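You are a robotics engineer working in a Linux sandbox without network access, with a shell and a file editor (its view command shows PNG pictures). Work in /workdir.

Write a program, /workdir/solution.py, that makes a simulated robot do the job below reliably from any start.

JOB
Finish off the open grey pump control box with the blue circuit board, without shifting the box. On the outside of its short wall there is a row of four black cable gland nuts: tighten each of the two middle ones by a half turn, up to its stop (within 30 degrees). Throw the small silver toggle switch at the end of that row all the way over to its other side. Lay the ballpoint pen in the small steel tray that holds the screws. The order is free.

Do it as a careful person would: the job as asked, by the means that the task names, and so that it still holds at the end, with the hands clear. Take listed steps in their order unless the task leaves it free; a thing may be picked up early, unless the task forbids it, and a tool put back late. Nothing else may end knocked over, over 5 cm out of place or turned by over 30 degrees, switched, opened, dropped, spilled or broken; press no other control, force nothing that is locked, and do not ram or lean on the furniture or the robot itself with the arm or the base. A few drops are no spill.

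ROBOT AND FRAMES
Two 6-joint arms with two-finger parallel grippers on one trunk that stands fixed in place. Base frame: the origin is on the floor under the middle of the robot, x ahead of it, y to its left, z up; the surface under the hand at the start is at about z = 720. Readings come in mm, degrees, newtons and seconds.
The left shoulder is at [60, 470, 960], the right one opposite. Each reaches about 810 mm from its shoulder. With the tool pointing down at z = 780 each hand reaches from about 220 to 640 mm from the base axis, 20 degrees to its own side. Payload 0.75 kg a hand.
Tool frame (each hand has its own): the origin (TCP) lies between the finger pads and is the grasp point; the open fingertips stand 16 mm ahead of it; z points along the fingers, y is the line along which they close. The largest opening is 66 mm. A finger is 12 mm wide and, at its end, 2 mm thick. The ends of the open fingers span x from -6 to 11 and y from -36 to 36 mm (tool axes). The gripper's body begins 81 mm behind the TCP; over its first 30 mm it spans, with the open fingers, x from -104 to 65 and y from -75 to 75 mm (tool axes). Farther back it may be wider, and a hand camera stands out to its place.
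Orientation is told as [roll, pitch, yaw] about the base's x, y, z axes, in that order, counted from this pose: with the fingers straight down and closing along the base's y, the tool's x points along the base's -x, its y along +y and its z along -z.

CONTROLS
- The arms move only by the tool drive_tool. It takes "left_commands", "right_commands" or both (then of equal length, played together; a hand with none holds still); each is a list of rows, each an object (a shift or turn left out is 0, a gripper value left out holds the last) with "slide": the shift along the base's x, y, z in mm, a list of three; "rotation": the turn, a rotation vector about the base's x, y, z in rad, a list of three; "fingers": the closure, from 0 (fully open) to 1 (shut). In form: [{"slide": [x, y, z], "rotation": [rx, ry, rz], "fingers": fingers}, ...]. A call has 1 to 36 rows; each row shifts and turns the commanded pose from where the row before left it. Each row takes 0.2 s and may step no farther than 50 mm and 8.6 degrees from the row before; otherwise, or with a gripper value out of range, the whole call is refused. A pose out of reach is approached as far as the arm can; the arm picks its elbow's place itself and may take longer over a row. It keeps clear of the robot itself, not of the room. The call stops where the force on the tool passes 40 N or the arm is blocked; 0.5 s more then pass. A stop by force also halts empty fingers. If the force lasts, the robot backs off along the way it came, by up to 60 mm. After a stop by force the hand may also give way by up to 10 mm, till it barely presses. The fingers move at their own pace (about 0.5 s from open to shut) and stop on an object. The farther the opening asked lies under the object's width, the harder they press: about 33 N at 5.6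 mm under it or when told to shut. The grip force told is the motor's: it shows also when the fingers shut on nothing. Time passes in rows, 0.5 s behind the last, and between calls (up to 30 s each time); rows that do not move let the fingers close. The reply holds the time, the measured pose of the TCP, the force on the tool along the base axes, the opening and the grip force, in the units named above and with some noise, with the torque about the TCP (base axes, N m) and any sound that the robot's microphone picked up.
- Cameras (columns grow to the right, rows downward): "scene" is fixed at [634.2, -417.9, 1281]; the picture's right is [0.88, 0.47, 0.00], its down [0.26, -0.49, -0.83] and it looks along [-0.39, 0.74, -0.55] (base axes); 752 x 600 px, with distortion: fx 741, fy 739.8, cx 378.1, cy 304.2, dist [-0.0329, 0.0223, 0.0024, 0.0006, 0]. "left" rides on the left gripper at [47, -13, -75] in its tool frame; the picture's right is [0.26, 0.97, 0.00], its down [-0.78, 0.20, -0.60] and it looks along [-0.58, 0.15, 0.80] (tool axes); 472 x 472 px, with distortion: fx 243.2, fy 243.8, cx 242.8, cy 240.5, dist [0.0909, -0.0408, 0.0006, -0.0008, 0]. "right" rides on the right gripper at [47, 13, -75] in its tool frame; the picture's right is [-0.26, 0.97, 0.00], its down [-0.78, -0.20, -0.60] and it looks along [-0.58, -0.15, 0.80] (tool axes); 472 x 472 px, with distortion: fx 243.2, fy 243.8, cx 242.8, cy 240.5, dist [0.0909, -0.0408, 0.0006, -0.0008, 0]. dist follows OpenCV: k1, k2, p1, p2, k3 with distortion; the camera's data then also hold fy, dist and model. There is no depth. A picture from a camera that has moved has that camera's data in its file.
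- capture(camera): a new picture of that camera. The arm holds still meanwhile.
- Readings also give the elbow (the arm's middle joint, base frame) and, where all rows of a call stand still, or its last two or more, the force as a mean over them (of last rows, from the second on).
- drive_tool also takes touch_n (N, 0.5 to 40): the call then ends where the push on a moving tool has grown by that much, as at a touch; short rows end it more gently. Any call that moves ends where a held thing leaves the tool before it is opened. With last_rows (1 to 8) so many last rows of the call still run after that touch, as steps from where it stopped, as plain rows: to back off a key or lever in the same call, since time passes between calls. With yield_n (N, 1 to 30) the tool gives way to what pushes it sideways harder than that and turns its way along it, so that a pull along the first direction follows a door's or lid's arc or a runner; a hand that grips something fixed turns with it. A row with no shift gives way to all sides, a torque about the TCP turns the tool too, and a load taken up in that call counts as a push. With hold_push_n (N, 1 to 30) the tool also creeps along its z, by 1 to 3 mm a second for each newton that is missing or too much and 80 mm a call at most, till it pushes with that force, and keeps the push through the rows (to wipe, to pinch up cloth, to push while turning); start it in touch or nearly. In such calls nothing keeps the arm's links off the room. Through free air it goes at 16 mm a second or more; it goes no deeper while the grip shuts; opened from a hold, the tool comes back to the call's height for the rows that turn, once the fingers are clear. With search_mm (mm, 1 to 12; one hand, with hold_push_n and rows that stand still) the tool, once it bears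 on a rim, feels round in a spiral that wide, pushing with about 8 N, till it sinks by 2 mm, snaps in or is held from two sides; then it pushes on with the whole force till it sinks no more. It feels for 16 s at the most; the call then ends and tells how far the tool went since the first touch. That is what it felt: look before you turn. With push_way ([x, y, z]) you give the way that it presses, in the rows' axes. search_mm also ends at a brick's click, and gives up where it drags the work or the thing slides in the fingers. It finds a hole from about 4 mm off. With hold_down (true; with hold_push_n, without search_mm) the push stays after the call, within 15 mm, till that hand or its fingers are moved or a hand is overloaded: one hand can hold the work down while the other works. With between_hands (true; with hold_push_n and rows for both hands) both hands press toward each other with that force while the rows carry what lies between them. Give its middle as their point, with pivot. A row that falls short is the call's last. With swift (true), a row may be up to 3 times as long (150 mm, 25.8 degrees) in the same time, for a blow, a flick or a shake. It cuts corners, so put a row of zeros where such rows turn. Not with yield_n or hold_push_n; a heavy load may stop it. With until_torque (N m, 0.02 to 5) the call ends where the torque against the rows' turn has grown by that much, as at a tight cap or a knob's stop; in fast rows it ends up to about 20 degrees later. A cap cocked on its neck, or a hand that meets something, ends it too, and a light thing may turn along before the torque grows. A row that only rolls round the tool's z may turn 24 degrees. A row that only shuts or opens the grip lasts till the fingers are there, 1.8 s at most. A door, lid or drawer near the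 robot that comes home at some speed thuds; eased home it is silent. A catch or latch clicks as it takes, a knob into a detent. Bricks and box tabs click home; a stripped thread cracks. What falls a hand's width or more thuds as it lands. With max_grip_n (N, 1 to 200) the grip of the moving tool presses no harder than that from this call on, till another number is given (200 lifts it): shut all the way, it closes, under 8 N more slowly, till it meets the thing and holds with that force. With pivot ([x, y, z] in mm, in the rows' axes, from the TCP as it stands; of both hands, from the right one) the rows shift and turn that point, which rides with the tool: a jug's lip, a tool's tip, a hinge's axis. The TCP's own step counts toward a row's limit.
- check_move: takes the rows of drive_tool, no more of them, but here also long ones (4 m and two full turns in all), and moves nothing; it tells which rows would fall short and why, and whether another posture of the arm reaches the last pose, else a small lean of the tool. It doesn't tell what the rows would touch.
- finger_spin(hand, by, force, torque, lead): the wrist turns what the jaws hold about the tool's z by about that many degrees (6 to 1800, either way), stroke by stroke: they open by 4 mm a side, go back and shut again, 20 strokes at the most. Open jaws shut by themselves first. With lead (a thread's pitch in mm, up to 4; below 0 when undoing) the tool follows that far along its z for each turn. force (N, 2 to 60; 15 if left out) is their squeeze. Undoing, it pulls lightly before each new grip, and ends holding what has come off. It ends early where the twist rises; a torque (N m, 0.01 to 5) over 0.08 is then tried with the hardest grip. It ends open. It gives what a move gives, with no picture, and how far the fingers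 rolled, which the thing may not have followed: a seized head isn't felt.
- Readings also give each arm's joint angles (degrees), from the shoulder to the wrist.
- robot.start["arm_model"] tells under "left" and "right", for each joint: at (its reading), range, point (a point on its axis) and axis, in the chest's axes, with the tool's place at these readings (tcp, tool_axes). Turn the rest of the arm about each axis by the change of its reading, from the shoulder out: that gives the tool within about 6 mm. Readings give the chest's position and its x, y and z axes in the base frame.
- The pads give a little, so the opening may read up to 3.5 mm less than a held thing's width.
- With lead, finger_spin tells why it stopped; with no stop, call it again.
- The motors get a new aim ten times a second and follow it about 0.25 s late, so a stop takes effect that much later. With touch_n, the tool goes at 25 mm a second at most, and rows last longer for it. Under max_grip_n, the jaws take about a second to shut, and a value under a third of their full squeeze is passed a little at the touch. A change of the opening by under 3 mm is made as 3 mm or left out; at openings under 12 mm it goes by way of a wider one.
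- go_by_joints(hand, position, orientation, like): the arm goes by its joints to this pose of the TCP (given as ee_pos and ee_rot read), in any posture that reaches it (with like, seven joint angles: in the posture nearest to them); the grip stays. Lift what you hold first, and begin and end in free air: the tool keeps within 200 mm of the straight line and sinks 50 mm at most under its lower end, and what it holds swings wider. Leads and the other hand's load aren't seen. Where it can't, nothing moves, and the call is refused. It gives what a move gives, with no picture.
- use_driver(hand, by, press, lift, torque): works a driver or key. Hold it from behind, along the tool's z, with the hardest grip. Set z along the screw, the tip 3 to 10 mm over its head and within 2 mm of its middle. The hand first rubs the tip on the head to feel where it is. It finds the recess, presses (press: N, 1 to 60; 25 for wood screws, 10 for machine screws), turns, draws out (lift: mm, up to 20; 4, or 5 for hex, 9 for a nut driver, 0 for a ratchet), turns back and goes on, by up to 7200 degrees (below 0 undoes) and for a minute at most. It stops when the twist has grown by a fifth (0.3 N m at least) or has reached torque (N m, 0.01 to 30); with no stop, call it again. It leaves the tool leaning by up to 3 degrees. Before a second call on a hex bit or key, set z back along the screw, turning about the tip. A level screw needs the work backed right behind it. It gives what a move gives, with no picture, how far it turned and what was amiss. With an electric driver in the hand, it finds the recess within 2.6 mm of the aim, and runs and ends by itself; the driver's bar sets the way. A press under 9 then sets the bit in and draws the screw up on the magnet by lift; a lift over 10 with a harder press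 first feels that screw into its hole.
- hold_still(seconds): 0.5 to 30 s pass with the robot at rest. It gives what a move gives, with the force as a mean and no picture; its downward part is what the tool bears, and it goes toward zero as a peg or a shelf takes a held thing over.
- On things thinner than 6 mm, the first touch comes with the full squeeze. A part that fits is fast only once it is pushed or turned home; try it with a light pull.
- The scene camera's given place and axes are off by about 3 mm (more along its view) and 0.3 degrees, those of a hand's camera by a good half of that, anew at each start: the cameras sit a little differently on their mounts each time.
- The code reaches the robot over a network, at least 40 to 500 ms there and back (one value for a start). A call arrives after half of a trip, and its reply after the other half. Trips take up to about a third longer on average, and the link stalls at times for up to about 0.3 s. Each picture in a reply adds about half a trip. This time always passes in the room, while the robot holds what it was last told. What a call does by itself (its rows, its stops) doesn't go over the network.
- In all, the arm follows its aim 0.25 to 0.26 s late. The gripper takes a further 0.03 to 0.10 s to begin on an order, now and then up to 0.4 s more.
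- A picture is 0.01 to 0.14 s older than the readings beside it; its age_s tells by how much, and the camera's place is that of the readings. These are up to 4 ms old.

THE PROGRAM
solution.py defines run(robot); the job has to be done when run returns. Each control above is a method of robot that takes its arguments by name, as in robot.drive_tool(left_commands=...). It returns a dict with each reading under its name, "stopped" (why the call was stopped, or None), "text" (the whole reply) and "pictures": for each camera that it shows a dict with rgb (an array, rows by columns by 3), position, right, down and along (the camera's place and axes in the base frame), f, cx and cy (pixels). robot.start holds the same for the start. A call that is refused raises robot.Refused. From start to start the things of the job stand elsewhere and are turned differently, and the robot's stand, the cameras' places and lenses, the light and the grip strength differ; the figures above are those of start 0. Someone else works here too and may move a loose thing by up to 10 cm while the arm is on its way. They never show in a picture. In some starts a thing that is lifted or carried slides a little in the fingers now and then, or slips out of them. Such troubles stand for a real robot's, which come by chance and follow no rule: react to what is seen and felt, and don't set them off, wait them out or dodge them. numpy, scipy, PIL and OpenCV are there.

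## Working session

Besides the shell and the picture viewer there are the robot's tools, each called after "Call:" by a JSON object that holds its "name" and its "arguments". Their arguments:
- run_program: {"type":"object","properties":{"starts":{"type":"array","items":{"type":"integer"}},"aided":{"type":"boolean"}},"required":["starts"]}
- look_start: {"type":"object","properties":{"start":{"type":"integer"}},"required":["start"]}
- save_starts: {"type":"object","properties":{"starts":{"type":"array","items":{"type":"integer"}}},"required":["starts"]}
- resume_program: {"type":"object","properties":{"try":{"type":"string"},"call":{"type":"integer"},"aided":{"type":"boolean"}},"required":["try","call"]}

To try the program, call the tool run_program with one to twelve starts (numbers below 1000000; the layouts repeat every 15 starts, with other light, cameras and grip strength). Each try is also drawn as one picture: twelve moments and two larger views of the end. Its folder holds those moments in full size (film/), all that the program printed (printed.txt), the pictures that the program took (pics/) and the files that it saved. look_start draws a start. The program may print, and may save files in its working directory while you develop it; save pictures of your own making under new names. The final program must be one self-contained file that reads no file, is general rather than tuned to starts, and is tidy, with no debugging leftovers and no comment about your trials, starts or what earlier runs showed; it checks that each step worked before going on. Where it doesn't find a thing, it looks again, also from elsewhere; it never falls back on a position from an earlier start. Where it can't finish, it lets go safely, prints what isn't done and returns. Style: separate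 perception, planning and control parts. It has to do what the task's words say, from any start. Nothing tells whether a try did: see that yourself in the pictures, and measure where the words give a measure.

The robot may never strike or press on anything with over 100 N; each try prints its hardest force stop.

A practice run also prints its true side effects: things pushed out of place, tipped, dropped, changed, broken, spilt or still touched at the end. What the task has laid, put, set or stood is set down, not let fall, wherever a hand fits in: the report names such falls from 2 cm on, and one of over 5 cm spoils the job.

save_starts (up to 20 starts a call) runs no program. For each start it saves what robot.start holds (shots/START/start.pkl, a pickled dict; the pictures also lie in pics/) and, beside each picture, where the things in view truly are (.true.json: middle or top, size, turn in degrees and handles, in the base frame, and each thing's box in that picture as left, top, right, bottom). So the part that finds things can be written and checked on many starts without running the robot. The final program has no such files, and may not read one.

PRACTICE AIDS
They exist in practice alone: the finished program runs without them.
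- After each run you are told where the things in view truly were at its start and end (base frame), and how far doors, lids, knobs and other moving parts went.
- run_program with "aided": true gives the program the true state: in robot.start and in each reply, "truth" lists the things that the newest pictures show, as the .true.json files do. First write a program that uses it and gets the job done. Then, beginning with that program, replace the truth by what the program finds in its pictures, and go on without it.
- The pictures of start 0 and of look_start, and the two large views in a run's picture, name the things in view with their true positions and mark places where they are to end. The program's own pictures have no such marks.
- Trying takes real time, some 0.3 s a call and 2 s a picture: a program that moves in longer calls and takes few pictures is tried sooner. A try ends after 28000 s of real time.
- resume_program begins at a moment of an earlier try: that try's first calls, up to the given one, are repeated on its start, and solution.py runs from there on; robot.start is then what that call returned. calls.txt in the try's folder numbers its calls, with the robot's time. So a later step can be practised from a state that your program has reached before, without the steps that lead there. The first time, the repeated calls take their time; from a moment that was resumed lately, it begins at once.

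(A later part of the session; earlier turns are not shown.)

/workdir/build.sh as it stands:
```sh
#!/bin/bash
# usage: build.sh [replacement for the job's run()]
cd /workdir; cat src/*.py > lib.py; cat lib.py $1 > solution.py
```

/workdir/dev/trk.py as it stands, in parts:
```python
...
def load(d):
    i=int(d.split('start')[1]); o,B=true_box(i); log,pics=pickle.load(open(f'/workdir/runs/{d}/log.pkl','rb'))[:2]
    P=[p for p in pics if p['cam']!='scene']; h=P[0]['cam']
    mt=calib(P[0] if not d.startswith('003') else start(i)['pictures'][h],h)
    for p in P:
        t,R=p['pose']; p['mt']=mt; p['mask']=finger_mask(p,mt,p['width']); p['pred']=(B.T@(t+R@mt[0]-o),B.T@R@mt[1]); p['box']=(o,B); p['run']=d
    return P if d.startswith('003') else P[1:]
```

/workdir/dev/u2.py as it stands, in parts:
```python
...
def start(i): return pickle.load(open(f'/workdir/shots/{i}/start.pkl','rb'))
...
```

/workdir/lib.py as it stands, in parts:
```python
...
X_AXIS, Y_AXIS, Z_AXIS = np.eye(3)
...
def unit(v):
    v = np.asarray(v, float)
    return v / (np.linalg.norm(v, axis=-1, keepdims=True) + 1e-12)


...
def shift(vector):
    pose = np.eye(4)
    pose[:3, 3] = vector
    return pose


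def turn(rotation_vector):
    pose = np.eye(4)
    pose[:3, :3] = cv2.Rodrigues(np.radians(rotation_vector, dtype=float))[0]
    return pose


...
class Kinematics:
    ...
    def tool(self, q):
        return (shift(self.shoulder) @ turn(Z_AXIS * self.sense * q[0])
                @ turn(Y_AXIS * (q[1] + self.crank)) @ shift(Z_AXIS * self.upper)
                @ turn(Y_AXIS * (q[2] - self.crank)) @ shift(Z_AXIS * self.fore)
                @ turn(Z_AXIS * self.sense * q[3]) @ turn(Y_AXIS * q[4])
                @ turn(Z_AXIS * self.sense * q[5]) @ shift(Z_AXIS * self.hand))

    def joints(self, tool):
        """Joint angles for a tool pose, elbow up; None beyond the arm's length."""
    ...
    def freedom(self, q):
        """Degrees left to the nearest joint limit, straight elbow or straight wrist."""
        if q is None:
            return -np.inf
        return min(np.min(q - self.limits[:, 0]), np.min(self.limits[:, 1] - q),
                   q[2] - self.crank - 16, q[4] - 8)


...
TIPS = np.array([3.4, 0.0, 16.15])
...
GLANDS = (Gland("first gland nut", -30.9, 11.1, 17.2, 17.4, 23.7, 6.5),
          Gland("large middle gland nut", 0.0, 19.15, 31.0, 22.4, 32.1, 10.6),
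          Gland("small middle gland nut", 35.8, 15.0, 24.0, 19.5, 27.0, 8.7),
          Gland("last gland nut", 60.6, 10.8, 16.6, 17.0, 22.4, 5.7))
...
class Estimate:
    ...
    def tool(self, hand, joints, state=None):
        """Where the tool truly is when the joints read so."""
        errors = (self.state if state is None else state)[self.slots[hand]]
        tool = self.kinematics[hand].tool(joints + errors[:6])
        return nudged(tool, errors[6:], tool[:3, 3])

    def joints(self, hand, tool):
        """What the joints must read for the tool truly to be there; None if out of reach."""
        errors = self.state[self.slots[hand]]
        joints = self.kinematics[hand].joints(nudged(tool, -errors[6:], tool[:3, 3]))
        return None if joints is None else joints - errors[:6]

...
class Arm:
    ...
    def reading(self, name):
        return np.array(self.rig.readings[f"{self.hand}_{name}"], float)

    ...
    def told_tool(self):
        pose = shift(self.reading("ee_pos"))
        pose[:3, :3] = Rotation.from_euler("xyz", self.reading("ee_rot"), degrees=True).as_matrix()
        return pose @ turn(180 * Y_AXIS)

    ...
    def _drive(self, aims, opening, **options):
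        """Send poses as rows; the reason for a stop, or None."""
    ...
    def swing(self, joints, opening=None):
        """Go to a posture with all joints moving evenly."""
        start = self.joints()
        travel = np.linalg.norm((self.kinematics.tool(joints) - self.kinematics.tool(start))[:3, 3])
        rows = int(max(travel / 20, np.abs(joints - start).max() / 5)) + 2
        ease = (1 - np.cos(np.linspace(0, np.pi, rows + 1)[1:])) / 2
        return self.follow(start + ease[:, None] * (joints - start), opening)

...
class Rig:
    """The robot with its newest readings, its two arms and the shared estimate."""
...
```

```bash
cd /workdir && grep -v '^in' runs/006_start3/out.txt | tr -s ' ' | cut -c1-150; echo; tr -s ' ' < runs/006_start6/out.txt | cut -c1-170
```

```text
view [-1. 1. -1.6 -0.2 0.9 -0.9] w 66.0 0.2 F [ 2. -1. 3.] T 0.01 0.0 0.0 [0. 0. 0.] 
 look 0 [11.9 17.3 8.9 3. -2.5 1.4] 0.64
view [-1.5 2.1 -4.6 0.5 0.6 -0.4] w 66.0 0.1 F [-11. 8. 7.] T -0.06 0.0 0.0 [0. 0. 0.] 
 look 1 [ 3.8 -1.9 -0.1 -0.2 -0.1 -0.1] 0.58
 look 2 [ 2.5 1. -1. 0.3 0.2 0. ] 0.7
pre [ 0.8 -0.7 0.5 0.5 -0.1 -0.2] w 40.0 0.1 F [-2. 2. -8.] T -0.04 0.0 0.0 [0. 0. 0.] 
 look 3 [ 0.4 -0.3 -0. -0.1 0.1 -0.2] 0.71
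probe 25 [-1.2 -4.6 7.2 0.1 -0.5 -0.7] w 0.0 9.4 F [ 0. -5. -4.] T 0.1 0.0 16.4 [1. 0. 0.] 
probe 23 [ 0.5 -2.6 2.3 0.6 -0.6 -0.5] w 18.2 6.5 F [-1. -2. 3.] T 0.06 0.0 1.8 [1. 0. 0.] 
probe 21 [ 1. -0.8 0.7 0.3 -0.2 -0.3] w 23.1 6.5 F [-8. 4. 6.] T 0.12 0.0 1.7 [1. 0. 0.] 
probe 19 [ 1.2 -0.5 0.1 -0.1 0.2 0.1] w 24.2 7.1 F [-7. 4. 8.] T -0.01 0.0 1.7 [1. 0. 0.] 
probe 17 [ 0.2 -0.1 0.3 -0.2 -0.1 0.3] w 24.4 6.5 F [-4. 2. 6.] T -0.08 0.0 1.1 [1. 0. 0.] 
probe 15 [ 0.3 0.2 -0.5 0.2 -0. 0.1] w 25.5 6.7 F [-8. 4. 6.] T -0.03 0.0 1.3 [ 1. -1. 0.] 
probe 13 [-0. -0.6 -1.2 -0.1 0.2 0. ] w 26.5 6.2 F [-11. 7. 6.] T 0.06 0.0 1.5 [ 1. -1. 0.] 
 look 4 [-1.2 -0.2 -0.1 0.1 0.3 -0.2] 0.68
grip [-2.1 -0.5 0.7 -0.2 0.4 0.1] w 24.2 7.1 F [10. -7. -4.] T -0.06 0.0 1.2 [ 1. -1. 0.] 
 turn 30 [-2.2 -0.6 -0. 0.1 0.4 0.2] w 23.7 6.5 F [-4. -0. 6.] T -0.11 0.0 21.8 [ 1. -1. 0.] 
open [-1.9 1.4 -0.7 0.7 0.5 0.2] w 39.5 0.0 F [-5. 3. 6.] T 0.08 0.0 21.9 [ 1. -1. 0.] 
 look 5 [-0.1 0.3 0.6 -0.1 0.4 -0.1] 0.64
 look 6 [-0.7 0.1 -0. 0.3 -0.3 -0. ] 0.68
grip [ 1. -1.4 2. -0.3 0. 0.3] w 25.5 6.4 F [-1. -2. -2.] T -0.1 0.0 21.4 [1. 0. 0.] 
 turn -15 [ 0.3 -2.1 1.1 0.2 -0.1 -0.4] w 25.2 7.2 F [ 4. -5. 4.] T -0.12 0.0 37.5 [1. 0. 0.] 
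 turn 0 [-0.8 -2. 0.5 -0.1 0.3 -0. ] w 25.2 6.7 F [-1. -1. 6.] T -0.16 0.0 52.3 [1. 0. 0.] 
 turn 15 [-1.4 -1.2 0.1 0.4 0.6 0.1] w 24.7 6.9 F [-5. 1. 5.] T -0.06 0.0 67.6 [1. 0. 0.] 
 turn 30 [-1.8 -1.2 -0.6 0.5 0.8 0.4] w 24.4 6.8 F [-4. 3. 6.] T -0.0 0.0 82.2 [1. 0. 0.] 
open [-1.8 1.1 -2.1 0.6 1.1 0.7] w 40.3 0.1 F [-5. 2. 5.] T 0.01 0.0 82.2 [1. 0. 0.] 
 look 7 [ 0.7 -0.8 -0.1 -0.3 0.3 -0.1] 0.65
 look 8 [-0. 1.3 0.6 -0. -0.1 0.5] 0.63
grip [ 1.1 1.2 1.4 -0.2 -0.2 0.4] w 26.3 7.0 F [-6. 4. 7.] T 0.04 0.0 69.9 [1. 0. 0.] 
 turn -15 [ 1. 0.6 1.2 0.5 0.1 -0.1] w 26.5 7.1 F [-4. 5. 8.] T 0.01 0.0 86.7 [1. 0. 0.] 
 turn 0 [0.2 0.5 1.3 0.4 0.3 0.3] w 26.0 6.1 F [-2. 3. 6.] T 0.02 0.0 105.3 [1. 0. 0.] 
 turn 15 [-0. 0.4 0.6 0.6 0.6 0.3] w 25.5 6.9 F [-6. 4. 7.] T 0.02 0.0 124.8 [1. 0. 0.] 
 turn 30 [-0.4 0.4 0.2 0.5 0.9 0.7] w 24.7 6.8 F [-4. 0. 7.] T 0.01 0.0 142.3 [1. 0. 0.] 
open [-0.1 1. 0. 0.8 0.9 0.6] w 39.8 0.1 F [-3. 2. 4.] T 0.04 0.0 142.2 [1. 0. 0.] 
 look 9 [-0.2 -1.1 -0.6 -0. 0.1 -0.4] 0.64
 look 10 [-1. 0.5 0.2 0.4 -0.3 -0. ] 0.63
grip [-0.4 2. -0.2 0.3 0.2 0.5] w 25.5 6.2 F [ 9. -6. -6.] T 0.05 0.0 141.6 [1. 0. 0.] 
 turn -15 [ 0.4 1.8 0.1 -0. 0.3 0.8] w 25.5 6.0 F [-17. 11. 10.] T 0.05 0.0 156.3 [1. 0. 0.] 
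 turn 0 [0.4 1. 0.2 0.4 0.2 0.3] w 25.7 7.4 F [-4. 3. 6.] T 0.01 0.0 172.4 [ 1. -1. 0.] 
 turn 15 [0.1 0.9 0.8 0.2 0.3 0.7] w 26.0 7.9 F [-3. 4. 7.] T -0.03 0.0 180.0 [ 1. -1. 0.] 
open [-1. 0.9 -1.8 0.6 1. 0.6] w 40.0 0.1 F [-3. 1. 3.] T 0.05 0.0 180.0 [ 1. -1. 0.] 
 look 11 [ 0.7 -0.1 -0.4 -0.1 0.1 -0. ] 0.68
 look 12 [ 0.2 0.8 0.1 -0. 0. 0.2] 0.72
[0.54, -0.08, -1.24, 1.06, 1.71, 0.05] [0.07, 1.05, 0.49, 0.25, 0.16, 0.31]
 look 13 [ 0.1 -0.2 -0.4 -0. 0. -0. ] 0.71
pre [-1.6 0.7 -1.9 0. 0.3 0. ] w 48.1 0.1 F [-0. 2. 4.] T 0.06 0.0 180.0 [ 1. -1. 0.] 
 look 14 [-0.1 0.3 0.1 0. -0. 0. ] 0.72
probe 27 [-0.9 -3.3 4.2 -0.5 -0.2 -0. ] w 21.8 6.0 F [-4. -1. -4.] T 0.06 0.2 180.0 [ 1. -1. 0.] 
probe 25 [-0.1 -0.3 1.9 0. -0.1 -0.1] w 28.9 6.5 F [ 5. -6. -2.] T -0.01 -0.0 180.0 [ 1. -1. 0.] 
probe 23 [-0. -1.9 1. -0.2 -0.2 -0.3] w 29.9 6.6 F [ 8. -6. -5.] T 0.04 0.0 180.0 [ 1. -1. 0.] 
probe 21 [ 0.7 -0.4 0.3 -0.1 -0. 0.1] w 31.2 6.7 F [-11. 8. 9.] T 0.1 0.0 180.0 [ 1. -1. 0.] 
probe 19 [ 0.7 0.3 0.2 -0.2 0.1 0.1] w 32.0 6.5 F [-11. 9. 8.] T 0.07 0.0 180.0 [ 1. -1. 0.] 
probe 17 [-0.4 0.1 -0.1 0.5 -0.2 -0.5] w 32.5 6.4 F [1. 1. 4.] T 0.11 0.5 180.0 [ 1. -1. 0.] 
probe 15 [ 0.9 2.8 0. 0.5 -0.2 -0. ] w 33.8 7.2 F [ 3. -1. 2.] T 0.04 1.6 180.0 [1. 0. 0.] 
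 look 15 [-0.5 -0.8 -0.8 -0.1 0.1 0. ] 0.67
grip [-0.4 0.2 -0.1 -0.1 0. 0.4] w 32.0 6.3 F [-2. 2. 2.] T 0.06 1.6 180.0 [1. 0. 0.] 
 turn 40 [-1.3 -0.7 -0.9 -0.2 0.3 0.3] w 31.2 6.6 F [-1. -0. 5.] T -0.07 19.6 180.0 [1. 0. 0.] 
open [-1.6 -0.4 -1.6 0.5 0.3 0.1] w 48.1 0.2 F [0. 0. 4.] T 0.0 19.8 180.0 [1. 0. 0.] 
 look 16 [-0. 0.6 -0.1 0. 0.1 0.1] 0.69
 look 17 [-0.7 0.1 1.1 0.4 -0.4 -0.1] 0.57
grip [ 1.6 -1.6 1.2 -0.6 -0.2 -0.3] w 33.3 6.3 F [-9. 6. 6.] T -0.09 17.3 180.0 [1. 0. 0.] 
 turn -5 [-0.1 -0.6 0.5 -0.2 0.2 0.3] w 32.5 7.2 F [ 5. -3. 1.] T 0.01 34.8 180.0 [1. 0. 0.] 
 turn 10 [-0.6 -0.8 0.3 0. 0.5 0.3] w 32.5 7.1 F [-6. 1. 4.] T -0.15 51.9 180.0 [1. 0. 0.] 
 turn 25 [-1.6 -0.9 -0.1 0.9 0.8 0.2] w 32.0 6.4 F [-7. 5. 5.] T -0.02 68.7 180.0 [1. 0. 0.] 
 turn 40 [-2.4 -1.3 -0.8 0.7 1. 0.7] w 31.2 7.2 F [-8. 4. 7.] T -0.02 82.6 180.0 [1. 0. 0.] 
open [-1.4 0.5 -0.6 1.1 1. 0.7] w 48.4 0.1 F [-6. 6. 5.] T 0.05 82.9 180.0 [1. 0. 0.] 
 look 18 [ 0.6 -0.9 -0.5 -0.6 0.2 0.1] 0.63
 look 19 [ 0.1 0.2 -0.2 0.3 -0.3 -0.1] 0.6
grip [ 1. 1.8 -0.8 -0. 0. 0.3] w 32.5 6.6 F [-11. 8. 8.] T 0.05 80.0 180.0 [1. 0. 0.] 
 turn -5 [0.6 1.4 0.2 0. 0.3 0.3] w 32.5 7.0 F [ 6. -4. -9.] T -0.0 95.2 180.0 [1. 0. 0.] 
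 turn 10 [ 0.1 0.7 -0. 0.2 0.6 0.4] w 32.2 7.0 F [-3. 2. 8.] T -0.15 110.3 180.0 [1. 0. 0.] 
 turn 25 [-0.3 0.4 0.3 0.6 0.9 0.5] w 31.7 6.8 F [-5. 5. 7.] T -0.05 125.5 180.0 [1. 0. 0.] 
 turn 40 [-0.8 0.1 0.2 0.6 1. 0.9] w 31.2 7.1 F [-5. 2. 7.] T -0.09 139.9 180.0 [1. 0. 0.] 
open [ 0.1 1.7 -0.2 1. 1. 0.8] w 48.4 0.1 F [-3. 2. 5.] T 0.04 140.1 180.0 [1. 0. 0.] 
 look 20 [-0.1 -0.2 0. -0.3 0.3 0.2] 0.66
 look 21 [ 0.3 0. 0.2 0.5 -0.4 -0.2] 0.58
grip [-0. -1. 0.8 -0.1 -0.1 0.2] w 32.0 7.0 F [-7. 8. 8.] T 0.03 139.7 180.0 [1. 0. 0.] 
 turn -5 [-0.4 -1.1 0.3 0.6 0.1 -0.1] w 32.0 7.0 F [-2. 3. 6.] T 0.05 155.8 180.0 [1. 0. 0.] 
 turn 10 [-1. -0.7 0.3 0.6 0.5 0.2] w 31.7 6.2 F [-4. 3. 6.] T 0.07 170.8 180.0 [1. 0. 0.] 
 turn 25 [-1. 0.2 0.9 0.4 0.8 0.8] w 31.7 7.2 F [-1. -1. 5.] T -0.17 180.0 180.0 [1. 0. 0.] 
open [-1.7 1.2 -0.8 0.8 1.2 0.9] w 47.8 0.1 F [-0. 1. 4.] T 0.04 180.0 180.0 [1. 0. 0.] 
 look 22 [-0. -0.1 -0.3 -0.3 0.3 0.1] 0.69
 look 23 [-0.1 0.3 0.2 0. -0. 0.1] 0.72
[0.4, 0.7, -2.37, 1.63, 1.87, -1.1] [0.08, 1.13, 0.58, 0.3, 0.16, 0.26]
 look 24 [-1.5 1.6 -1.9 0.2 0.5 0.2] 0.69

view [ 0.3 -1.1 -3.7 -0.4 0.6 0.8] w 65.9 0.2 F [ 6. -12. 4.] T 0.02 0.0 0.0 [0. 0. 0.] 
 look 0 [ 1.1 -11.7 -11.6 2.5 5.1 -6.2] 0.85
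view [-0. 0.3 -2.1 0.1 0.6 -0. ] w 65.9 0.1 F [ 5. -16. 5.] T 0.07 0.0 0.0 [0. 0. 0.] 
 look 1 [ 0.5 -1. -0.7 -0.1 0.1 0.1] 0.78
 look 2 [-0.7 -0.8 -0. 0.4 0.1 0.1] 0.71
pre [-1.8 2.8 6.4 0.8 0.1 0.3] w 40.0 0.0 F [-1. 1. -9.] T 0.04 0.0 0.0 [0. 0. 0.] 
 look 3 [0.8 0.1 0.2 0.1 0. 0. ] 0.77
in [ 1.5 -0.6 -1.6 -0.1 0.1 -0.1] w 40.0 0.0 F [ -8. 20. -12.] T 0.05 0.0 0.0 [0. 0. 0.] 
 look 4 [-0.1 -0.3 -0.3 0. -0.1 0.4] 0.65
in [ 0.5 0.1 -0.1 0. 0. -0. ] w 40.0 0.1 F [ -5. 17. -11.] T 0.03 0.0 0.0 [0. 0. 0.] 
grip [ 0.1 -0.3 0.8 -0.1 -0.1 0.1] w 25.7 6.7 F [-10. 23. -6.] T 0.02 0.0 0.0 [0. 0. 0.] 
 turn 30 [-2.4 -1.2 1.2 0.1 -0.3 0.2] w 25.4 6.5 F [ -9. 22. -12.] T 0.03 0.0 21.9 [0. 0. 0.] 
open [-1.5 -1.5 1.3 0.1 -0.1 0.2] w 40.2 0.0 F [ 0. 1. -7.] T -0.05 0.0 21.9 [0. 0. 0.] 
 look 5 [-0.7 -0.7 0.4 -0. -0. -0.4] 0.54
in [-4.2 -0.3 8.4 0.8 0.9 -0.5] w 40.5 0.9 F [-1. 4. -6.] T 0.15 1.9 21.9 [-1. -1. 0.] 
 look 6 [ 0.5 2.1 -0.4 -0.2 0.4 0.1] 0.65
in [-0.7 2.8 3.4 0.8 -0. 0.1] w 40.2 0.7 F [ -8. 22. -14.] T 0.07 4.7 21.9 [-1. -1. 0.] 
grip [-0.7 0.1 2. 0.4 0.2 -0.3] w 24.3 7.8 F [-5. 6. -5.] T 0.07 9.8 21.2 [ 0. -2. 2.] 
 turn -15 [-0.5 -0.2 0.9 -0.6 -1. 0.8] w 24.6 7.6 F [-6. 9. 1.] T -0.06 9.9 27.3 [ 0. -2. 0.] 
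 turn 0 [-1.5 0.9 1.3 -0.3 -0.8 0.7] w 24.6 8.4 F [-3. 1. 2.] T -0.12 9.9 38.4 [ 0. -2. 0.] 
 turn 15 [-1.8 -1. 1.7 -0.5 -0.5 1. ] w 24.8 8.6 F [-10. 21. -14.] T -0.03 9.9 57.3 [-1. -3. 0.] 
 turn 30 [-4.1 -1.8 3.7 0.3 -0.6 0.9] w 18.6 6.4 F [-3. -3. -6.] T 0.03 9.9 82.1 [ 1. -3. 0.] 
open [ 3.1 -2. 4.1 0.4 -0.7 0.3] w 40.2 0.1 F [ -8. 20. -11.] T 0.02 9.9 82.1 [ 1. -3. 0.] 
 look 7 [-3.1 -0.8 -0.1 0.1 -0.1 0.1] 0.56
in [-0.1 -0.7 3.4 0.3 0.1 -0.1] w 40.5 0.2 F [-0. -2. 2.] T 0.11 10.1 82.1 [ 0. -5. 0.] 
 look 8 [-1.4 3.3 0.1 0.6 0.6 -0.4] 0.61
in [-0.1 -0.1 -0.3 0. 0.1 -0. ] w 40.2 0.1 F [-1. -2. 3.] T 0.04 6.9 82.1 [-1. -7. 0.] 
grip [ 0.4 0.1 -1. 0.1 0.4 -0.2] w 24.8 7.3 F [ 5. -15. 6.] T 0.05 11.2 81.8 [-1. -7. 0.] 
 turn -15 [ 0.4 -1.7 0.1 -0.7 -0.5 0.5] w 25.4 8.3 F [ -8. 22. -16.] T -0.19 11.2 88.3 [-2. -8. 0.] 
 turn 0 [ 0.1 -0.7 0.7 0.2 -0.1 0.1] w 25.7 9.3 F [ 1. -12. 7.] T -0.05 11.2 101.6 [-2. -8. 0.] 
 turn 15 [ 0.4 -1.6 2. -0.1 -0.4 0.5] w 26.2 8.2 F [-12. 21. -13.] T -0.04 11.2 117.3 [-2. -9. 0.] 
 turn 30 [ 0.5 -1.8 2.3 0.3 -0.4 0.2] w 26.7 8.1 F [-5. 8. -9.] T -0.11 11.2 139.4 [-2. -9. 0.] 
open [ 1.6 -1.8 2.1 0.4 -0.3 0.1] w 39.4 0.1 F [ -8. 17. -12.] T -0.06 11.2 139.4 [-2. -9. 0.] 
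 look 9 [-2.2 0.5 0.2 -0.5 -0.3 0.1] 0.45
in [ 2.6 -3.2 6.5 0.3 0.6 -0.6] w 40.2 1.8 F [ 1. -3. -5.] T 0.13 11.3 139.1 [ -4. -14. 0.] 
 look 10 [-3.4 7.3 0.1 0.8 0.6 0.9] 0.41
in [ 0.8 -0.2 -0.5 -0.1 -0. -0.1] w 39.7 0.4 F [-3. 7. -8.] T 0.06 8.5 139.1 [ -5. -16. 0.] 
grip [ 0.4 -0.3 -1. -0.3 -0.1 0.2] w 25.1 6.5 F [-1. 2. -3.] T -0.06 8.5 139.0 [ -5. -16. 0.] 
 turn -15 [ 0.9 0. -0.1 -0.2 0.2 -0.2] w 25.9 9.1 F [ 0. 3. -4.] T -0.11 8.5 147.3 [ -5. -15. 0.] 
 turn 0 [ 1.2 -0.8 0.3 -0.2 -0.9 0.5] w 26.2 9.0 F [ -8. 23. -14.] T 0.0 8.5 160.1 [ -5. -16. 0.] 
 turn 15 [ 1.1 -1.7 0.2 -0. -1. 0.5] w 26.5 7.6 F [ -8. 22. -14.] T -0.05 8.5 176.1 [ -6. -16. 0.] 
open [-0. -1.7 0.5 0.1 -0.8 0.5] w 40.2 0.0 F [ -5. 14. -12.] T -0.05 8.5 176.1 [ -6. -17. 0.] 
 look 11 [-1.5 0.2 1.2 -0.1 -0.1 0. ] 0.45
 look 12 [-0.7 -0. 0.3 -0.1 -0.1 0. ] 0.44
[-0.04, 0.11, -3.09, -0.26, 1.43, -0.59] [0.2, 1.54, 0.72, 0.39, 0.39, 0.31]
 look 13 [-0.7 1.8 -0.1 0.2 -0.1 0.2] 0.56
pre [ 0.2 -1. -0.8 -0.4 -0.4 0.2] w 48.3 0.1 F [ 5. -15. 8.] T 0.07 8.5 176.1 [ -6. -17. 0.] 
 look 14 [ 0.1 0.1 -0.3 0. -0.1 -0.2] 0.57
in [ 1. 0.3 -1.8 -0.5 -0.7 0.1] w 48.3 0.0 F [ -8. 18. -13.] T -0.03 8.5 176.1 [ -6. -17. 0.] 
 look 15 [-0.1 -0. -0.3 -0. -0.2 -0.2] 0.5
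in [ 0.3 -0. 0.6 0.1 -0.1 0. ] w 48.3 0.1 F [ -8. 19. -11.] T -0.01 8.5 176.1 [ -6. -17. 0.] 
grip [ 1.3 -0.6 1.3 0.2 0.3 -0.1] w 35.1 6.8 F [-3. 7. -2.] T -0.03 6.6 176.1 [ -6. -17. 0.] 
 turn 40 [ 0.6 -1. 1.7 -0.3 -0.5 -0.2] w 35.1 7.3 F [-1. 6. -9.] T -0.14 33.1 176.1 [ -5. -16. 0.] 
open [-0.4 -0.5 2.4 0.2 -0.7 -0. ] w 48.1 0.0 F [ -6. 18. -11.] T 0.02 33.3 176.1 [ -5. -16. 0.] 
 look 16 [ 0.2 -0.6 -0.4 -0.3 -0.2 -0.2] 0.54
in [-1.5 -1.6 5.7 -0.5 0.2 -0.4] w 48.1 0.1 F [-2. 3. -5.] T 0.03 33.3 176.1 [ -5. -16. 0.] 
 look 17 [ 1.6 1.2 0.2 0.8 0.4 -1. ] 0.49
in [ 0.7 -0.5 0.8 -0.3 -0. -0.1] w 48.1 0.1 F [ 3. -6. 6.] T -0.01 33.2 176.1 [ -5. -16. 0.] 
grip [ 0.4 -0.6 0.2 -0.2 -0.1 0.1] w 35.4 7.5 F [ 5. -11. 7.] T 0.07 33.1 176.1 [ -5. -16. 0.] 
 turn -5 [-3. 3.2 0.9 0.9 0.6 -0.1] w 31.3 6.3 F [ 2. -6. 5.] T -0.07 34.3 176.1 [ -5. -16. 0.] 
 turn 10 [-1.9 -0.3 1.7 0.1 -0.6 0.8] w 31.6 7.0 F [ -9. 18. -14.] T -0.16 47.9 176.1 [ -7. -19. 0.] 
 turn 25 [-1.8 -1.1 2.7 0.4 -0.3 0.6] w 31.6 7.1 F [-7. 11. -8.] T -0.14 63.7 176.1 [ -7. -19. 0.] 
 turn 40 [-1.8 -0.7 3.2 0.6 -0.4 0.5] w 31.3 6.7 F [-10. 15. -8.] T -0.07 79.0 176.1 [ -6. -19. 0.] 
open [ 1.5 -0.9 3.5 1. -0.3 0.1] w 48.3 0.1 F [-3. 6. -6.] T -0.03 79.4 176.1 [ -6. -19. 0.] 
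 look 18 [-1.3 0.6 -0. -0.4 -0.1 0.1] 0.54
in [ 1.3 -1.2 9.4 0.9 0.4 -0.4] w 48.3 0.5 F [ 3. -7. -1.] T -0.02 79.4 176.1 [ -6. -19. 0.] 
 look 19 [ 0.2 1.1 -0.2 0.3 0. -0.6] 0.49
in [-0.3 0.1 0.1 0. 0. 0.2] w 48.3 0.0 F [ 4. -15. 6.] T 0.04 82.1 176.1 [ -6. -18. 0.] 
grip [-2.1 1.8 -0.3 0.2 0.5 0.1] w 32.4 7.1 F [ 7. -15. 6.] T 0.0 81.3 176.1 [ -6. -18. 0.] 
 turn -5 [-1.7 0.3 0.7 -0. -0.3 0.6] w 31.1 6.9 F [-6. 10. -4.] T -0.18 93.1 176.1 [ -6. -19. 0.] 
 turn 10 [-2.6 0.8 1.5 0.6 0.1 0.1] w 31.3 7.7 F [ -7. 8. -11.] T -0.12 108.3 176.1 [ -6. -19. 0.] 
 turn 25 [-2.7 1.1 2.4 0.6 -0.3 0.6] w 31.6 8.3 F [-9. 16. -8.] T -0.08 123.9 176.1 [ -6. -19. 0.] 
 turn 40 [-2.7 0.7 3.2 0.7 -0.7 0.6] w 31.3 7.2 F [-8. 13. -8.] T -0.13 138.9 176.1 [ -6. -19. 0.] 
open [ 0.1 0.7 3.3 0.8 -0.6 0.2] w 48.3 0.2 F [-3. 6. -6.] T -0.02 139.0 176.1 [ -6. -19. 0.] 
 look 20 [-0.6 -0.7 -0. -0.7 -0.4 -0.1] 0.55
in [ 1. -0.3 6.9 0.5 0.2 -0.6] w 48.3 0.1 F [-6. 14. -8.] T 0.1 139.0 176.1 [ -6. -19. 0.] 
 look 21 [ 0.7 1.3 -0.2 0.3 0.3 -0.8] 0.52
in [-0.6 1.4 0.2 0.3 0.2 -0.2] w 48.3 0.0 F [ 2. -1. -8.] T -0.07 139.0 176.1 [ -6. -19. 0.] 
grip [-1.8 1.7 -0.4 0.5 0.7 -0.2] w 31.6 6.6 F [-5. 9. -5.] T -0.01 137.4 176.1 [ -6. -19. 0.] 
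 turn -5 [-1.8 0.6 0.8 -0.3 -0.2 0.6] w 30.8 7.0 F [-5. 8. -4.] T -0.15 152.7 176.1 [ -6. -20. 0.] 
 turn 10 [-2.4 0.7 1.3 0. -0.1 0.5] w 31.3 7.7 F [-4. 3. -9.] T -0.14 168.2 176.1 [ -6. -20. 0.] 
 turn 25 [-2.7 0.8 2.3 -0.2 -0.6 1.1] w 31.6 7.8 F [-6. 9. -8.] T -0.23 180.0 176.1 [ -6. -20. 0.] 
open [ 1.4 0.6 2.2 0.2 -0.3 0.4] w 47.5 0.0 F [-0. 3. -7.] T -0.12 180.0 176.1 [ -6. -20. 0.] 
 look 22 [-0.4 -0.8 0.1 -0.7 -0.2 -0.4] 0.58
 look 23 [-0.6 1.9 0.6 0.1 -0.2 0. ] 0.61
[0.1, 0.48, -3.09, -0.28, 1.18, -0.75] [0.17, 1.11, 0.46, 0.3, 0.33, 0.37]
 look 24 [ 0.5 -1.1 -0.4 0.2 -0. -1.3] 0.72
```

```bash
cd /workdir && cat > dev/x2.py <<'EOF'

import pickle
def nut_tool(g,theta,out,el,az,side):
    z=(turn(Z_AXIS*az)@turn(Y_AXIS*el))[:3,0]; n=turn(X_AXIS*theta)[:3,2]; x=side*unit(np.cross(n,z))
    P=shift([-out,g.y,0]); P[:3,:3]=np.c_[x,np.cross(z,x),z]
    return P@shift(-TIPS)
def run(robot):
    rig=Rig(robot); LOG=[]
    def rec(A,tag):
        LOG.append(dict(h=A.hand,tag=tag,aim=A.kinematics.joints(A.aim),A=A.aim.copy(),q=A.joints(),raw=A.reading('joint angles'),F=A.reading('ft_force'),T=A.reading('wrist_torque'),stop=rig.readings['stopped'],t=rig.readings['time_s'],text=rig.readings['text']))
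    def raw(A,qs,tag,op=None,**k):
        A._drive([A.kinematics.tool(q) for q in qs]+[A.kinematics.tool(qs[-1])],op,**k); rec(A,tag)
    O=rig.arms['left']; O.swing(O.kinematics.joints(shift([300,350,1060])@turn(Y_AXIS*180)))
    A=rig.arms['right']; K=A.kinematics
    B=shift([541,-183,767+90])@turn(Z_AXIS*-57); q0=K.joints(B@nut_tool(GLANDS[1],0,19,25,20,-1))
    A.swing(q0); raw(A,[q0],'start')
    e=np.eye(6)
    for j,st in ((1,.5),(2,.25),(0,.1),(4,.2)):
        for k in list(range(1,8))+list(range(6,-8,-1))+list(range(-6,1)):
            raw(A,[q0+e[j]*k*st],('step',j))
            if abs(k)==7: rig.readings=robot.hold_still(seconds=8); rec(A,('hold',j))
    for rep in range(2):
        for s in (1,-1):
            qq=q0+s*np.array([1,4,2,2,2,0]); raw(A,[qq],'load')
            for r in (35,-35,35,0):
                raw(A,list(np.linspace(K.joints(A.aim),qq+e[5]*r,12)),'roll')
            raw(A,[qq],'shut',30,max_grip_n=8); raw(A,[qq],'open',50)
    print(robot.check_move(right_commands=[{'slide':[0,0,0]}])['text']); print(rig.readings['text'])
    pickle.dump(LOG,open('log.pkl','wb'))
EOF
./build.sh dev/x2.py
```

```text
(no output)
```

Call:
{"name": "run_program", "arguments": {"starts": [6], "aided": true}}

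```text
start 6: the program ran to its end; ended at 301 s after 152 calls; force stops 0; side effects: none; picture: runs/007_start6/film.png
truly, at the start (base frame, mm): ballpoint pen middle [223.0, -68.0, 724.0], turned 53.0 degrees; screw tray middle [345.0, 100.0, 728.0], turned -178.0 degrees; pump gland nut middle [530.0, -166.0, 767.0], turned to 0.0 degrees (shut 0.0, open 180.0); solar gland nut middle [561.0, -148.0, 767.0], turned to 0.0 degrees (shut 0.0, open 180.0); mode switch middle [595.0, -121.0, 784.0], turned to -25.0 degrees (shut -25.0, open 25.0); knurled cover screw middle [342.0, 90.0, 728.0], turned -130.0 degrees; knurled cover screw middle [343.0, 67.0, 728.0], turned -130.0 degrees; knurled cover screw middle [341.0, 113.0, 728.0], turned -130.0 degrees; knurled cover screw middle [340.0, 136.0, 728.0], turned -130.0 degrees; sensor gland nut middle [506.0, -186.0, 767.0], turned to 0.0 degrees (shut 0.0, open 180.0); minus array plug middle [440.0, -199.0, 729.0], turned 127.0 degrees; TANK terminal screw middle [542.0, -247.0, 766.0], turned to 0.0 degrees (shut 0.0, open 360.0); speed knob middle [552.0, -285.0, 773.0], turned to 0.0 degrees (shut 0.0, open 270.0); COM2 terminal screw middle [550.0, -242.0, 766.0], turned to 0.0 degrees (shut 0.0, open 360.0); plus array plug middle [246.0, -346.0, 729.0], turned -45.0 degrees; COM1 terminal screw middle [558.0, -236.0, 766.0], turned to 0.0 degrees (shut 0.0, open 360.0)
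truly, at the end (base frame, mm): ballpoint pen middle [223.0, -68.0, 724.0], turned 53.0 degrees; screw tray middle [345.0, 100.0, 728.0], turned -178.0 degrees; pump gland nut middle [530.0, -166.0, 767.0], turned to 0.0 degrees (shut 0.0, open 180.0); solar gland nut middle [561.0, -148.0, 767.0], turned to 0.0 degrees (shut 0.0, open 180.0); mode switch middle [595.0, -121.0, 784.0], turned to -25.0 degrees (shut -25.0, open 25.0); sensor gland nut middle [506.0, -186.0, 767.0], turned to 0.0 degrees (shut 0.0, open 180.0); battery gland nut middle [583.0, -136.0, 767.0], turned to 0.0 degrees (shut 0.0, open 180.0); W terminal screw middle [579.0, -222.0, 766.0], turned to 0.0 degrees (shut 0.0, open 360.0); V terminal screw middle [587.0, -217.0, 766.0], turned to 0.0 degrees (shut 0.0, open 360.0); WELL terminal screw middle [566.0, -231.0, 766.0], turned to 0.0 degrees (shut 0.0, open 360.0); U terminal screw middle [595.0, -212.0, 766.0], turned to 0.0 degrees (shut 0.0, open 360.0); COM1 terminal screw middle [558.0, -236.0, 766.0], turned to 0.0 degrees (shut 0.0, open 360.0); COM2 terminal screw middle [550.0, -242.0, 766.0], turned to 0.0 degrees (shut 0.0, open 360.0); P- terminal screw middle [609.0, -204.0, 766.0], turned to 0.0 degrees (shut 0.0, open 360.0); TANK terminal screw middle [542.0, -247.0, 766.0], turned to 0.0 degrees (shut 0.0, open 360.0); P+ terminal screw middle [617.0, -199.0, 766.0], turned to 0.0 degrees (shut 0.0, open 360.0)
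truly, parts that move: pump gland nut turns from 0 (shut) to 180 (open) degrees: 0 at the start, 0 to 0 on the way, 0 at the end; solar gland nut turns from 0 (shut) to 180 (open) degrees: 0 at the start, 0 to 0 on the way, 0 at the end; mode switch turns from -25 (shut) to 25 (open) degrees: -25 at the start, -25 to -25 on the way, -25 at the end; sensor gland nut turns from 0 (shut) to 180 (open) degrees: 0 at the start, 0 to 0 on the way, 0 at the end; TANK terminal screw turns from 0 (shut) to 360 (open) degrees: 0 at the start, 0 to 0 on the way, 0 at the end; speed knob turns from 0 (shut) to 270 (open) degrees: 0 at the start, 0 to 0 on the way, 0 at the end; COM2 terminal screw turns from 0 (shut) to 360 (open) degrees: 0 at the start, 0 to 0 on the way, 0 at the end; COM1 terminal screw turns from 0 (shut) to 360 (open) degrees: 0 at the start, 0 to 0 on the way, 0 at the end
every row is in reach
time_s: 300.6
left_ee_pos: [294.7, 354.9, 1068.3]
left_ee_rot: [-1.9, -2.3, 0.0]
left_ft_force: [0.1, 0.4, 0.4]
left_mean force: [0.24, -0.22, 0.15]
left_wrist_torque: [0.04, -0.01, 0.0]
left_gripper_width: 65.9
left_grasp_force: 0.0
left_joint angles: [25.6, -20.4, 0.0, 109.2, 0.7, 88.3, 25.5]
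left_elbow: [15.8, 490.8, 1262.1]
right_ee_pos: [537.7, -149.3, 891.4]
right_ee_rot: [-65.1, -4.7, 55.3]
right_ft_force: [2.2, 1.5, -2.7]
right_mean force: [2.12, 2.35, -3.76]
right_wrist_torque: [0.16, 0.04, 0.09]
right_gripper_width: 50.5
right_grasp_force: 0.0
right_joint angles: [52.1, 48.4, 0.0, 69.3, -69.8, 74.4, 28.8]
right_elbow: [222.0, -262.1, 1115.1]
right joints allow a turn about the tool's z of: [140.0, -200.0]
chest position: [-0.4, -0.1, 960.2]
chest axes: [[1.0, 0.0, 0.0], [0.0, 1.0, 0.0], [0.0, 0.0, 1.0]]
```

```bash
cd /workdir && cat > t14.py <<'EOF'
import pickle,numpy as np,sys
np.set_printoptions(suppress=True,precision=2,linewidth=200)
L=pickle.load(open('runs/007_start6/log.pkl','rb')); q0=L[0]['aim']; print(q0)
for j in (1,2,0,4):
    print(j,' '.join(('H' if l['tag'][0]=='hold' else '')+'%.2f:%.2f'%(l['aim'][j]-q0[j],l['q'][j]-q0[j]) for l in L if l['tag'][1]==j))
for l in L:
    if isinstance(l['tag'],str): print(l['tag'],l['aim']-q0,l['q']-l['aim'],l['stop'] or '')
EOF
python t14.py | tr -s ' '
```

```text
[ 53.21 51.2 69.57 -68.08 77.68 28.42]
1 0.50:-0.01 1.00:0.24 1.50:0.77 2.00:1.62 2.50:1.97 3.00:2.44 3.50:3.11 H3.50:3.25 3.00:3.25 2.50:3.27 2.00:3.25 1.50:3.26 1.00:3.25 0.50:2.83 0.00:2.42 -0.50:1.61 -1.00:0.90 -1.50:0.58 -2.00:0.21 -2.50:-0.47 -3.00:-0.91 -3.50:-1.48 H-3.50:-1.75 -3.00:-1.79 -2.50:-1.82 -2.00:-1.82 -1.50:-1.82 -1.00:-1.32 -0.50:-0.97 0.00:-0.50
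2 0.25:1.30 0.50:1.42 0.75:1.78 1.00:2.38 1.25:2.41 1.50:2.87 1.75:3.01 H1.75:3.12 1.50:3.12 1.25:2.68 1.00:2.69 0.75:2.68 0.50:2.41 0.25:2.19 0.00:1.90 -0.25:1.87 -0.50:1.60 -0.75:1.58 -1.00:1.50 -1.25:0.80 -1.50:0.72 -1.75:0.12 H-1.75:-0.19 -1.50:-0.22 -1.25:-0.13 -1.00:0.10 -0.75:0.26 -0.50:0.39 -0.25:0.89 0.00:1.19
0 0.10:-0.03 0.20:-0.03 0.30:0.05 0.40:0.19 0.50:0.29 0.60:0.30 0.70:0.48 H0.70:0.50 0.60:0.50 0.50:0.50 0.40:0.46 0.30:0.36 0.20:0.29 0.10:0.26 0.00:-0.01 -0.10:-0.02 -0.20:-0.14 -0.30:-0.29 -0.40:-0.44 -0.50:-0.51 -0.60:-0.50 -0.70:-0.52 H-0.70:-0.60 -0.60:-0.61 -0.50:-0.61 -0.40:-0.61 -0.30:-0.61 -0.20:-0.44 -0.10:-0.31 0.00:-0.30
4 0.20:-1.33 0.40:-1.33 0.60:-1.19 0.80:-0.81 1.00:-0.78 1.20:-0.78 1.40:-0.11 H1.40:0.01 1.20:0.00 1.00:-0.20 0.80:-0.21 0.60:-0.41 0.40:-0.70 0.20:-0.72 0.00:-1.11 -0.20:-1.42 -0.40:-1.42 -0.60:-1.60 -0.80:-1.89 -1.00:-1.91 -1.20:-2.12 -1.40:-2.41 H-1.40:-2.52 -1.20:-2.52 -1.00:-2.52 -0.80:-2.42 -0.60:-2.19 -0.40:-2.19 -0.20:-1.61 0.00:-1.60
start [0. 0. 0. 0. 0. 0.] [-0.09 -0.38 1.1 0.36 -1.52 0.38] 
load [1. 4. 2. 2. 2. 0.] [-0.14 -0.79 1.81 0.16 -1.9 0.48] 
roll [ 1. 4. 2. 2. 2. 35.] [-0.12 -0.37 1.93 -0.22 -1.49 0.68] 
roll [ 1. 4. 2. 2. 2. -35.] [-0.1 -0.21 1.18 0.86 -1.01 -0.32] 
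roll [ 1. 4. 2. 2. 2. 35.] [-0.1 -0.18 1.73 -0.22 -1.49 0.68] 
roll [1. 4. 2. 2. 2. 0.] [-0.05 -0.16 1.81 0.26 -1.52 0.48] 
shut [1. 4. 2. 2. 2. 0.] [-0.08 -0.1 1.78 0.26 -1.52 0.48] 
open [1. 4. 2. 2. 2. 0.] [-0.09 -0.09 1.79 0.26 -1.52 0.48] 
load [-1. -4. -2. -2. -2. 0.] [-0.13 1.99 1.62 0.57 -1.38 -0.02] 
roll [-1. -4. -2. -2. -2. 35.] [-0.13 1.85 1.84 -0.22 -1.5 0.68] 
roll [ -1. -4. -2. -2. -2. -35.] [-0.14 1.8 1.21 0.86 -0.99 0.08] 
roll [-1. -4. -2. -2. -2. 35.] [-0.08 1.65 1.62 -0.12 -1.41 0.48] 
roll [-1. -4. -2. -2. -2. 0.] [-0.1 1.59 1.7 0.26 -1.5 0.78] 
shut [-1. -4. -2. -2. -2. 0.] [-0.11 1.49 1.79 0.26 -1.51 0.48] 
open [-1. -4. -2. -2. -2. 0.] [-0.1 1.44 1.83 0.28 -1.5 0.48] 
load [1. 4. 2. 2. 2. 0.] [-0.14 -0.72 1.12 -0.03 -1.43 0.18] 
roll [ 1. 4. 2. 2. 2. 35.] [-0.13 -0.44 1.62 -0.22 -1.42 0.68] 
roll [ 1. 4. 2. 2. 2. -35.] [-0.12 0.12 0.6 1.06 -0.92 -0.52] 
roll [ 1. 4. 2. 2. 2. 35.] [-0.1 0.13 1.92 -0.22 -1.5 0.88] 
roll [1. 4. 2. 2. 2. 0.] [-0.08 0.19 1.29 0.26 -1.2 0.58] 
shut [1. 4. 2. 2. 2. 0.] [-0.08 0.21 1.2 0.27 -1.21 0.58] 
open [1. 4. 2. 2. 2. 0.] [-0.08 0.21 1.2 0.27 -1.21 0.58] 
load [-1. -4. -2. -2. -2. 0.] [ 0.06 1.65 2.62 0.27 -1.21 0.48] 
roll [-1. -4. -2. -2. -2. 35.] [ 0.02 1.55 2.03 -0.22 -1.31 0.58] 
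roll [ -1. -4. -2. -2. -2. -35.] [-0.03 1.51 1.38 0.85 -1.12 0.08] 
roll [-1. -4. -2. -2. -2. 35.] [-0.05 1.42 1.81 -0.23 -1.4 0.78] 
roll [-1. -4. -2. -2. -2. 0.] [-0.05 1.31 1.7 0.36 -1.41 0.68] 
shut [-1. -4. -2. -2. -2. 0.] [-0.06 1.28 1.68 0.26 -1.31 0.38] 
open [-1. -4. -2. -2. -2. 0.] [-0.07 1.22 1.7 0.27 -1.32 0.38] 
```

```bash
cd /workdir && cat > dev/x2.py <<'EOF'

import pickle
def run(robot):
    rig=Rig(robot); LOG=[]
    def rec(A,tag):
        LOG.append(dict(h=A.hand,tag=tag,A=A.aim.copy(),q=A.joints(),told=A.told_tool(),F=A.reading('ft_force'),T=A.reading('wrist_torque'),stop=rig.readings['stopped'],t=rig.readings['time_s']))
    def raw(A,qs,tag,op=None,**k):
        A._drive([A.kinematics.tool(q) for q in qs]+[A.kinematics.tool(qs[-1])],op,**k); rec(A,tag)
    for A in rig.arms.values():
        A.aim=A.told_tool(); rec(A,'first'); A._drive([A.aim]*3,None); rec(A,'zero')
    for h,side in (('right',-1),('left',1)):
        A=rig.arms[h]; A.swing(A.kinematics.joints(shift([300,430*side,1060])@turn(Y_AXIS*180)))
    for h,side in (('left',1),('right',-1)):
        A=rig.arms[h]; K=A.kinematics; home=A.joints()
        rng=np.random.default_rng(1); n=0
        while n<36:
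            tl=shift([rng.uniform(380,600),rng.uniform(0,300)*side,rng.uniform(910,950)])@turn(Z_AXIS*rng.uniform(-60,60))@turn(Y_AXIS*rng.uniform(110,185))@turn(Z_AXIS*rng.uniform(-130,130))
            q=K.joints(tl)
            if K.freedom(q)<12 or abs(q[3])>120: continue
            if min(K.tool(x)[2,3] for x in np.linspace(A.joints(),q,20))<880: continue
            n+=1; A.swing(q)
            for s in (1,-1):
                d=s*np.array([.5,1,-.6,.5,.5,.5])
                raw(A,[q+d*k for k in (1,2,3,4,4,4,4,3,2,1,0,0)],('r',n,-np.sign(d)))
        A.swing(home)
    pickle.dump((LOG,{k:v for k,v in robot.start.items() if k!='pictures'}),open('log.pkl','wb'))
EOF
./build.sh dev/x2.py
```

```text
(no output)
```

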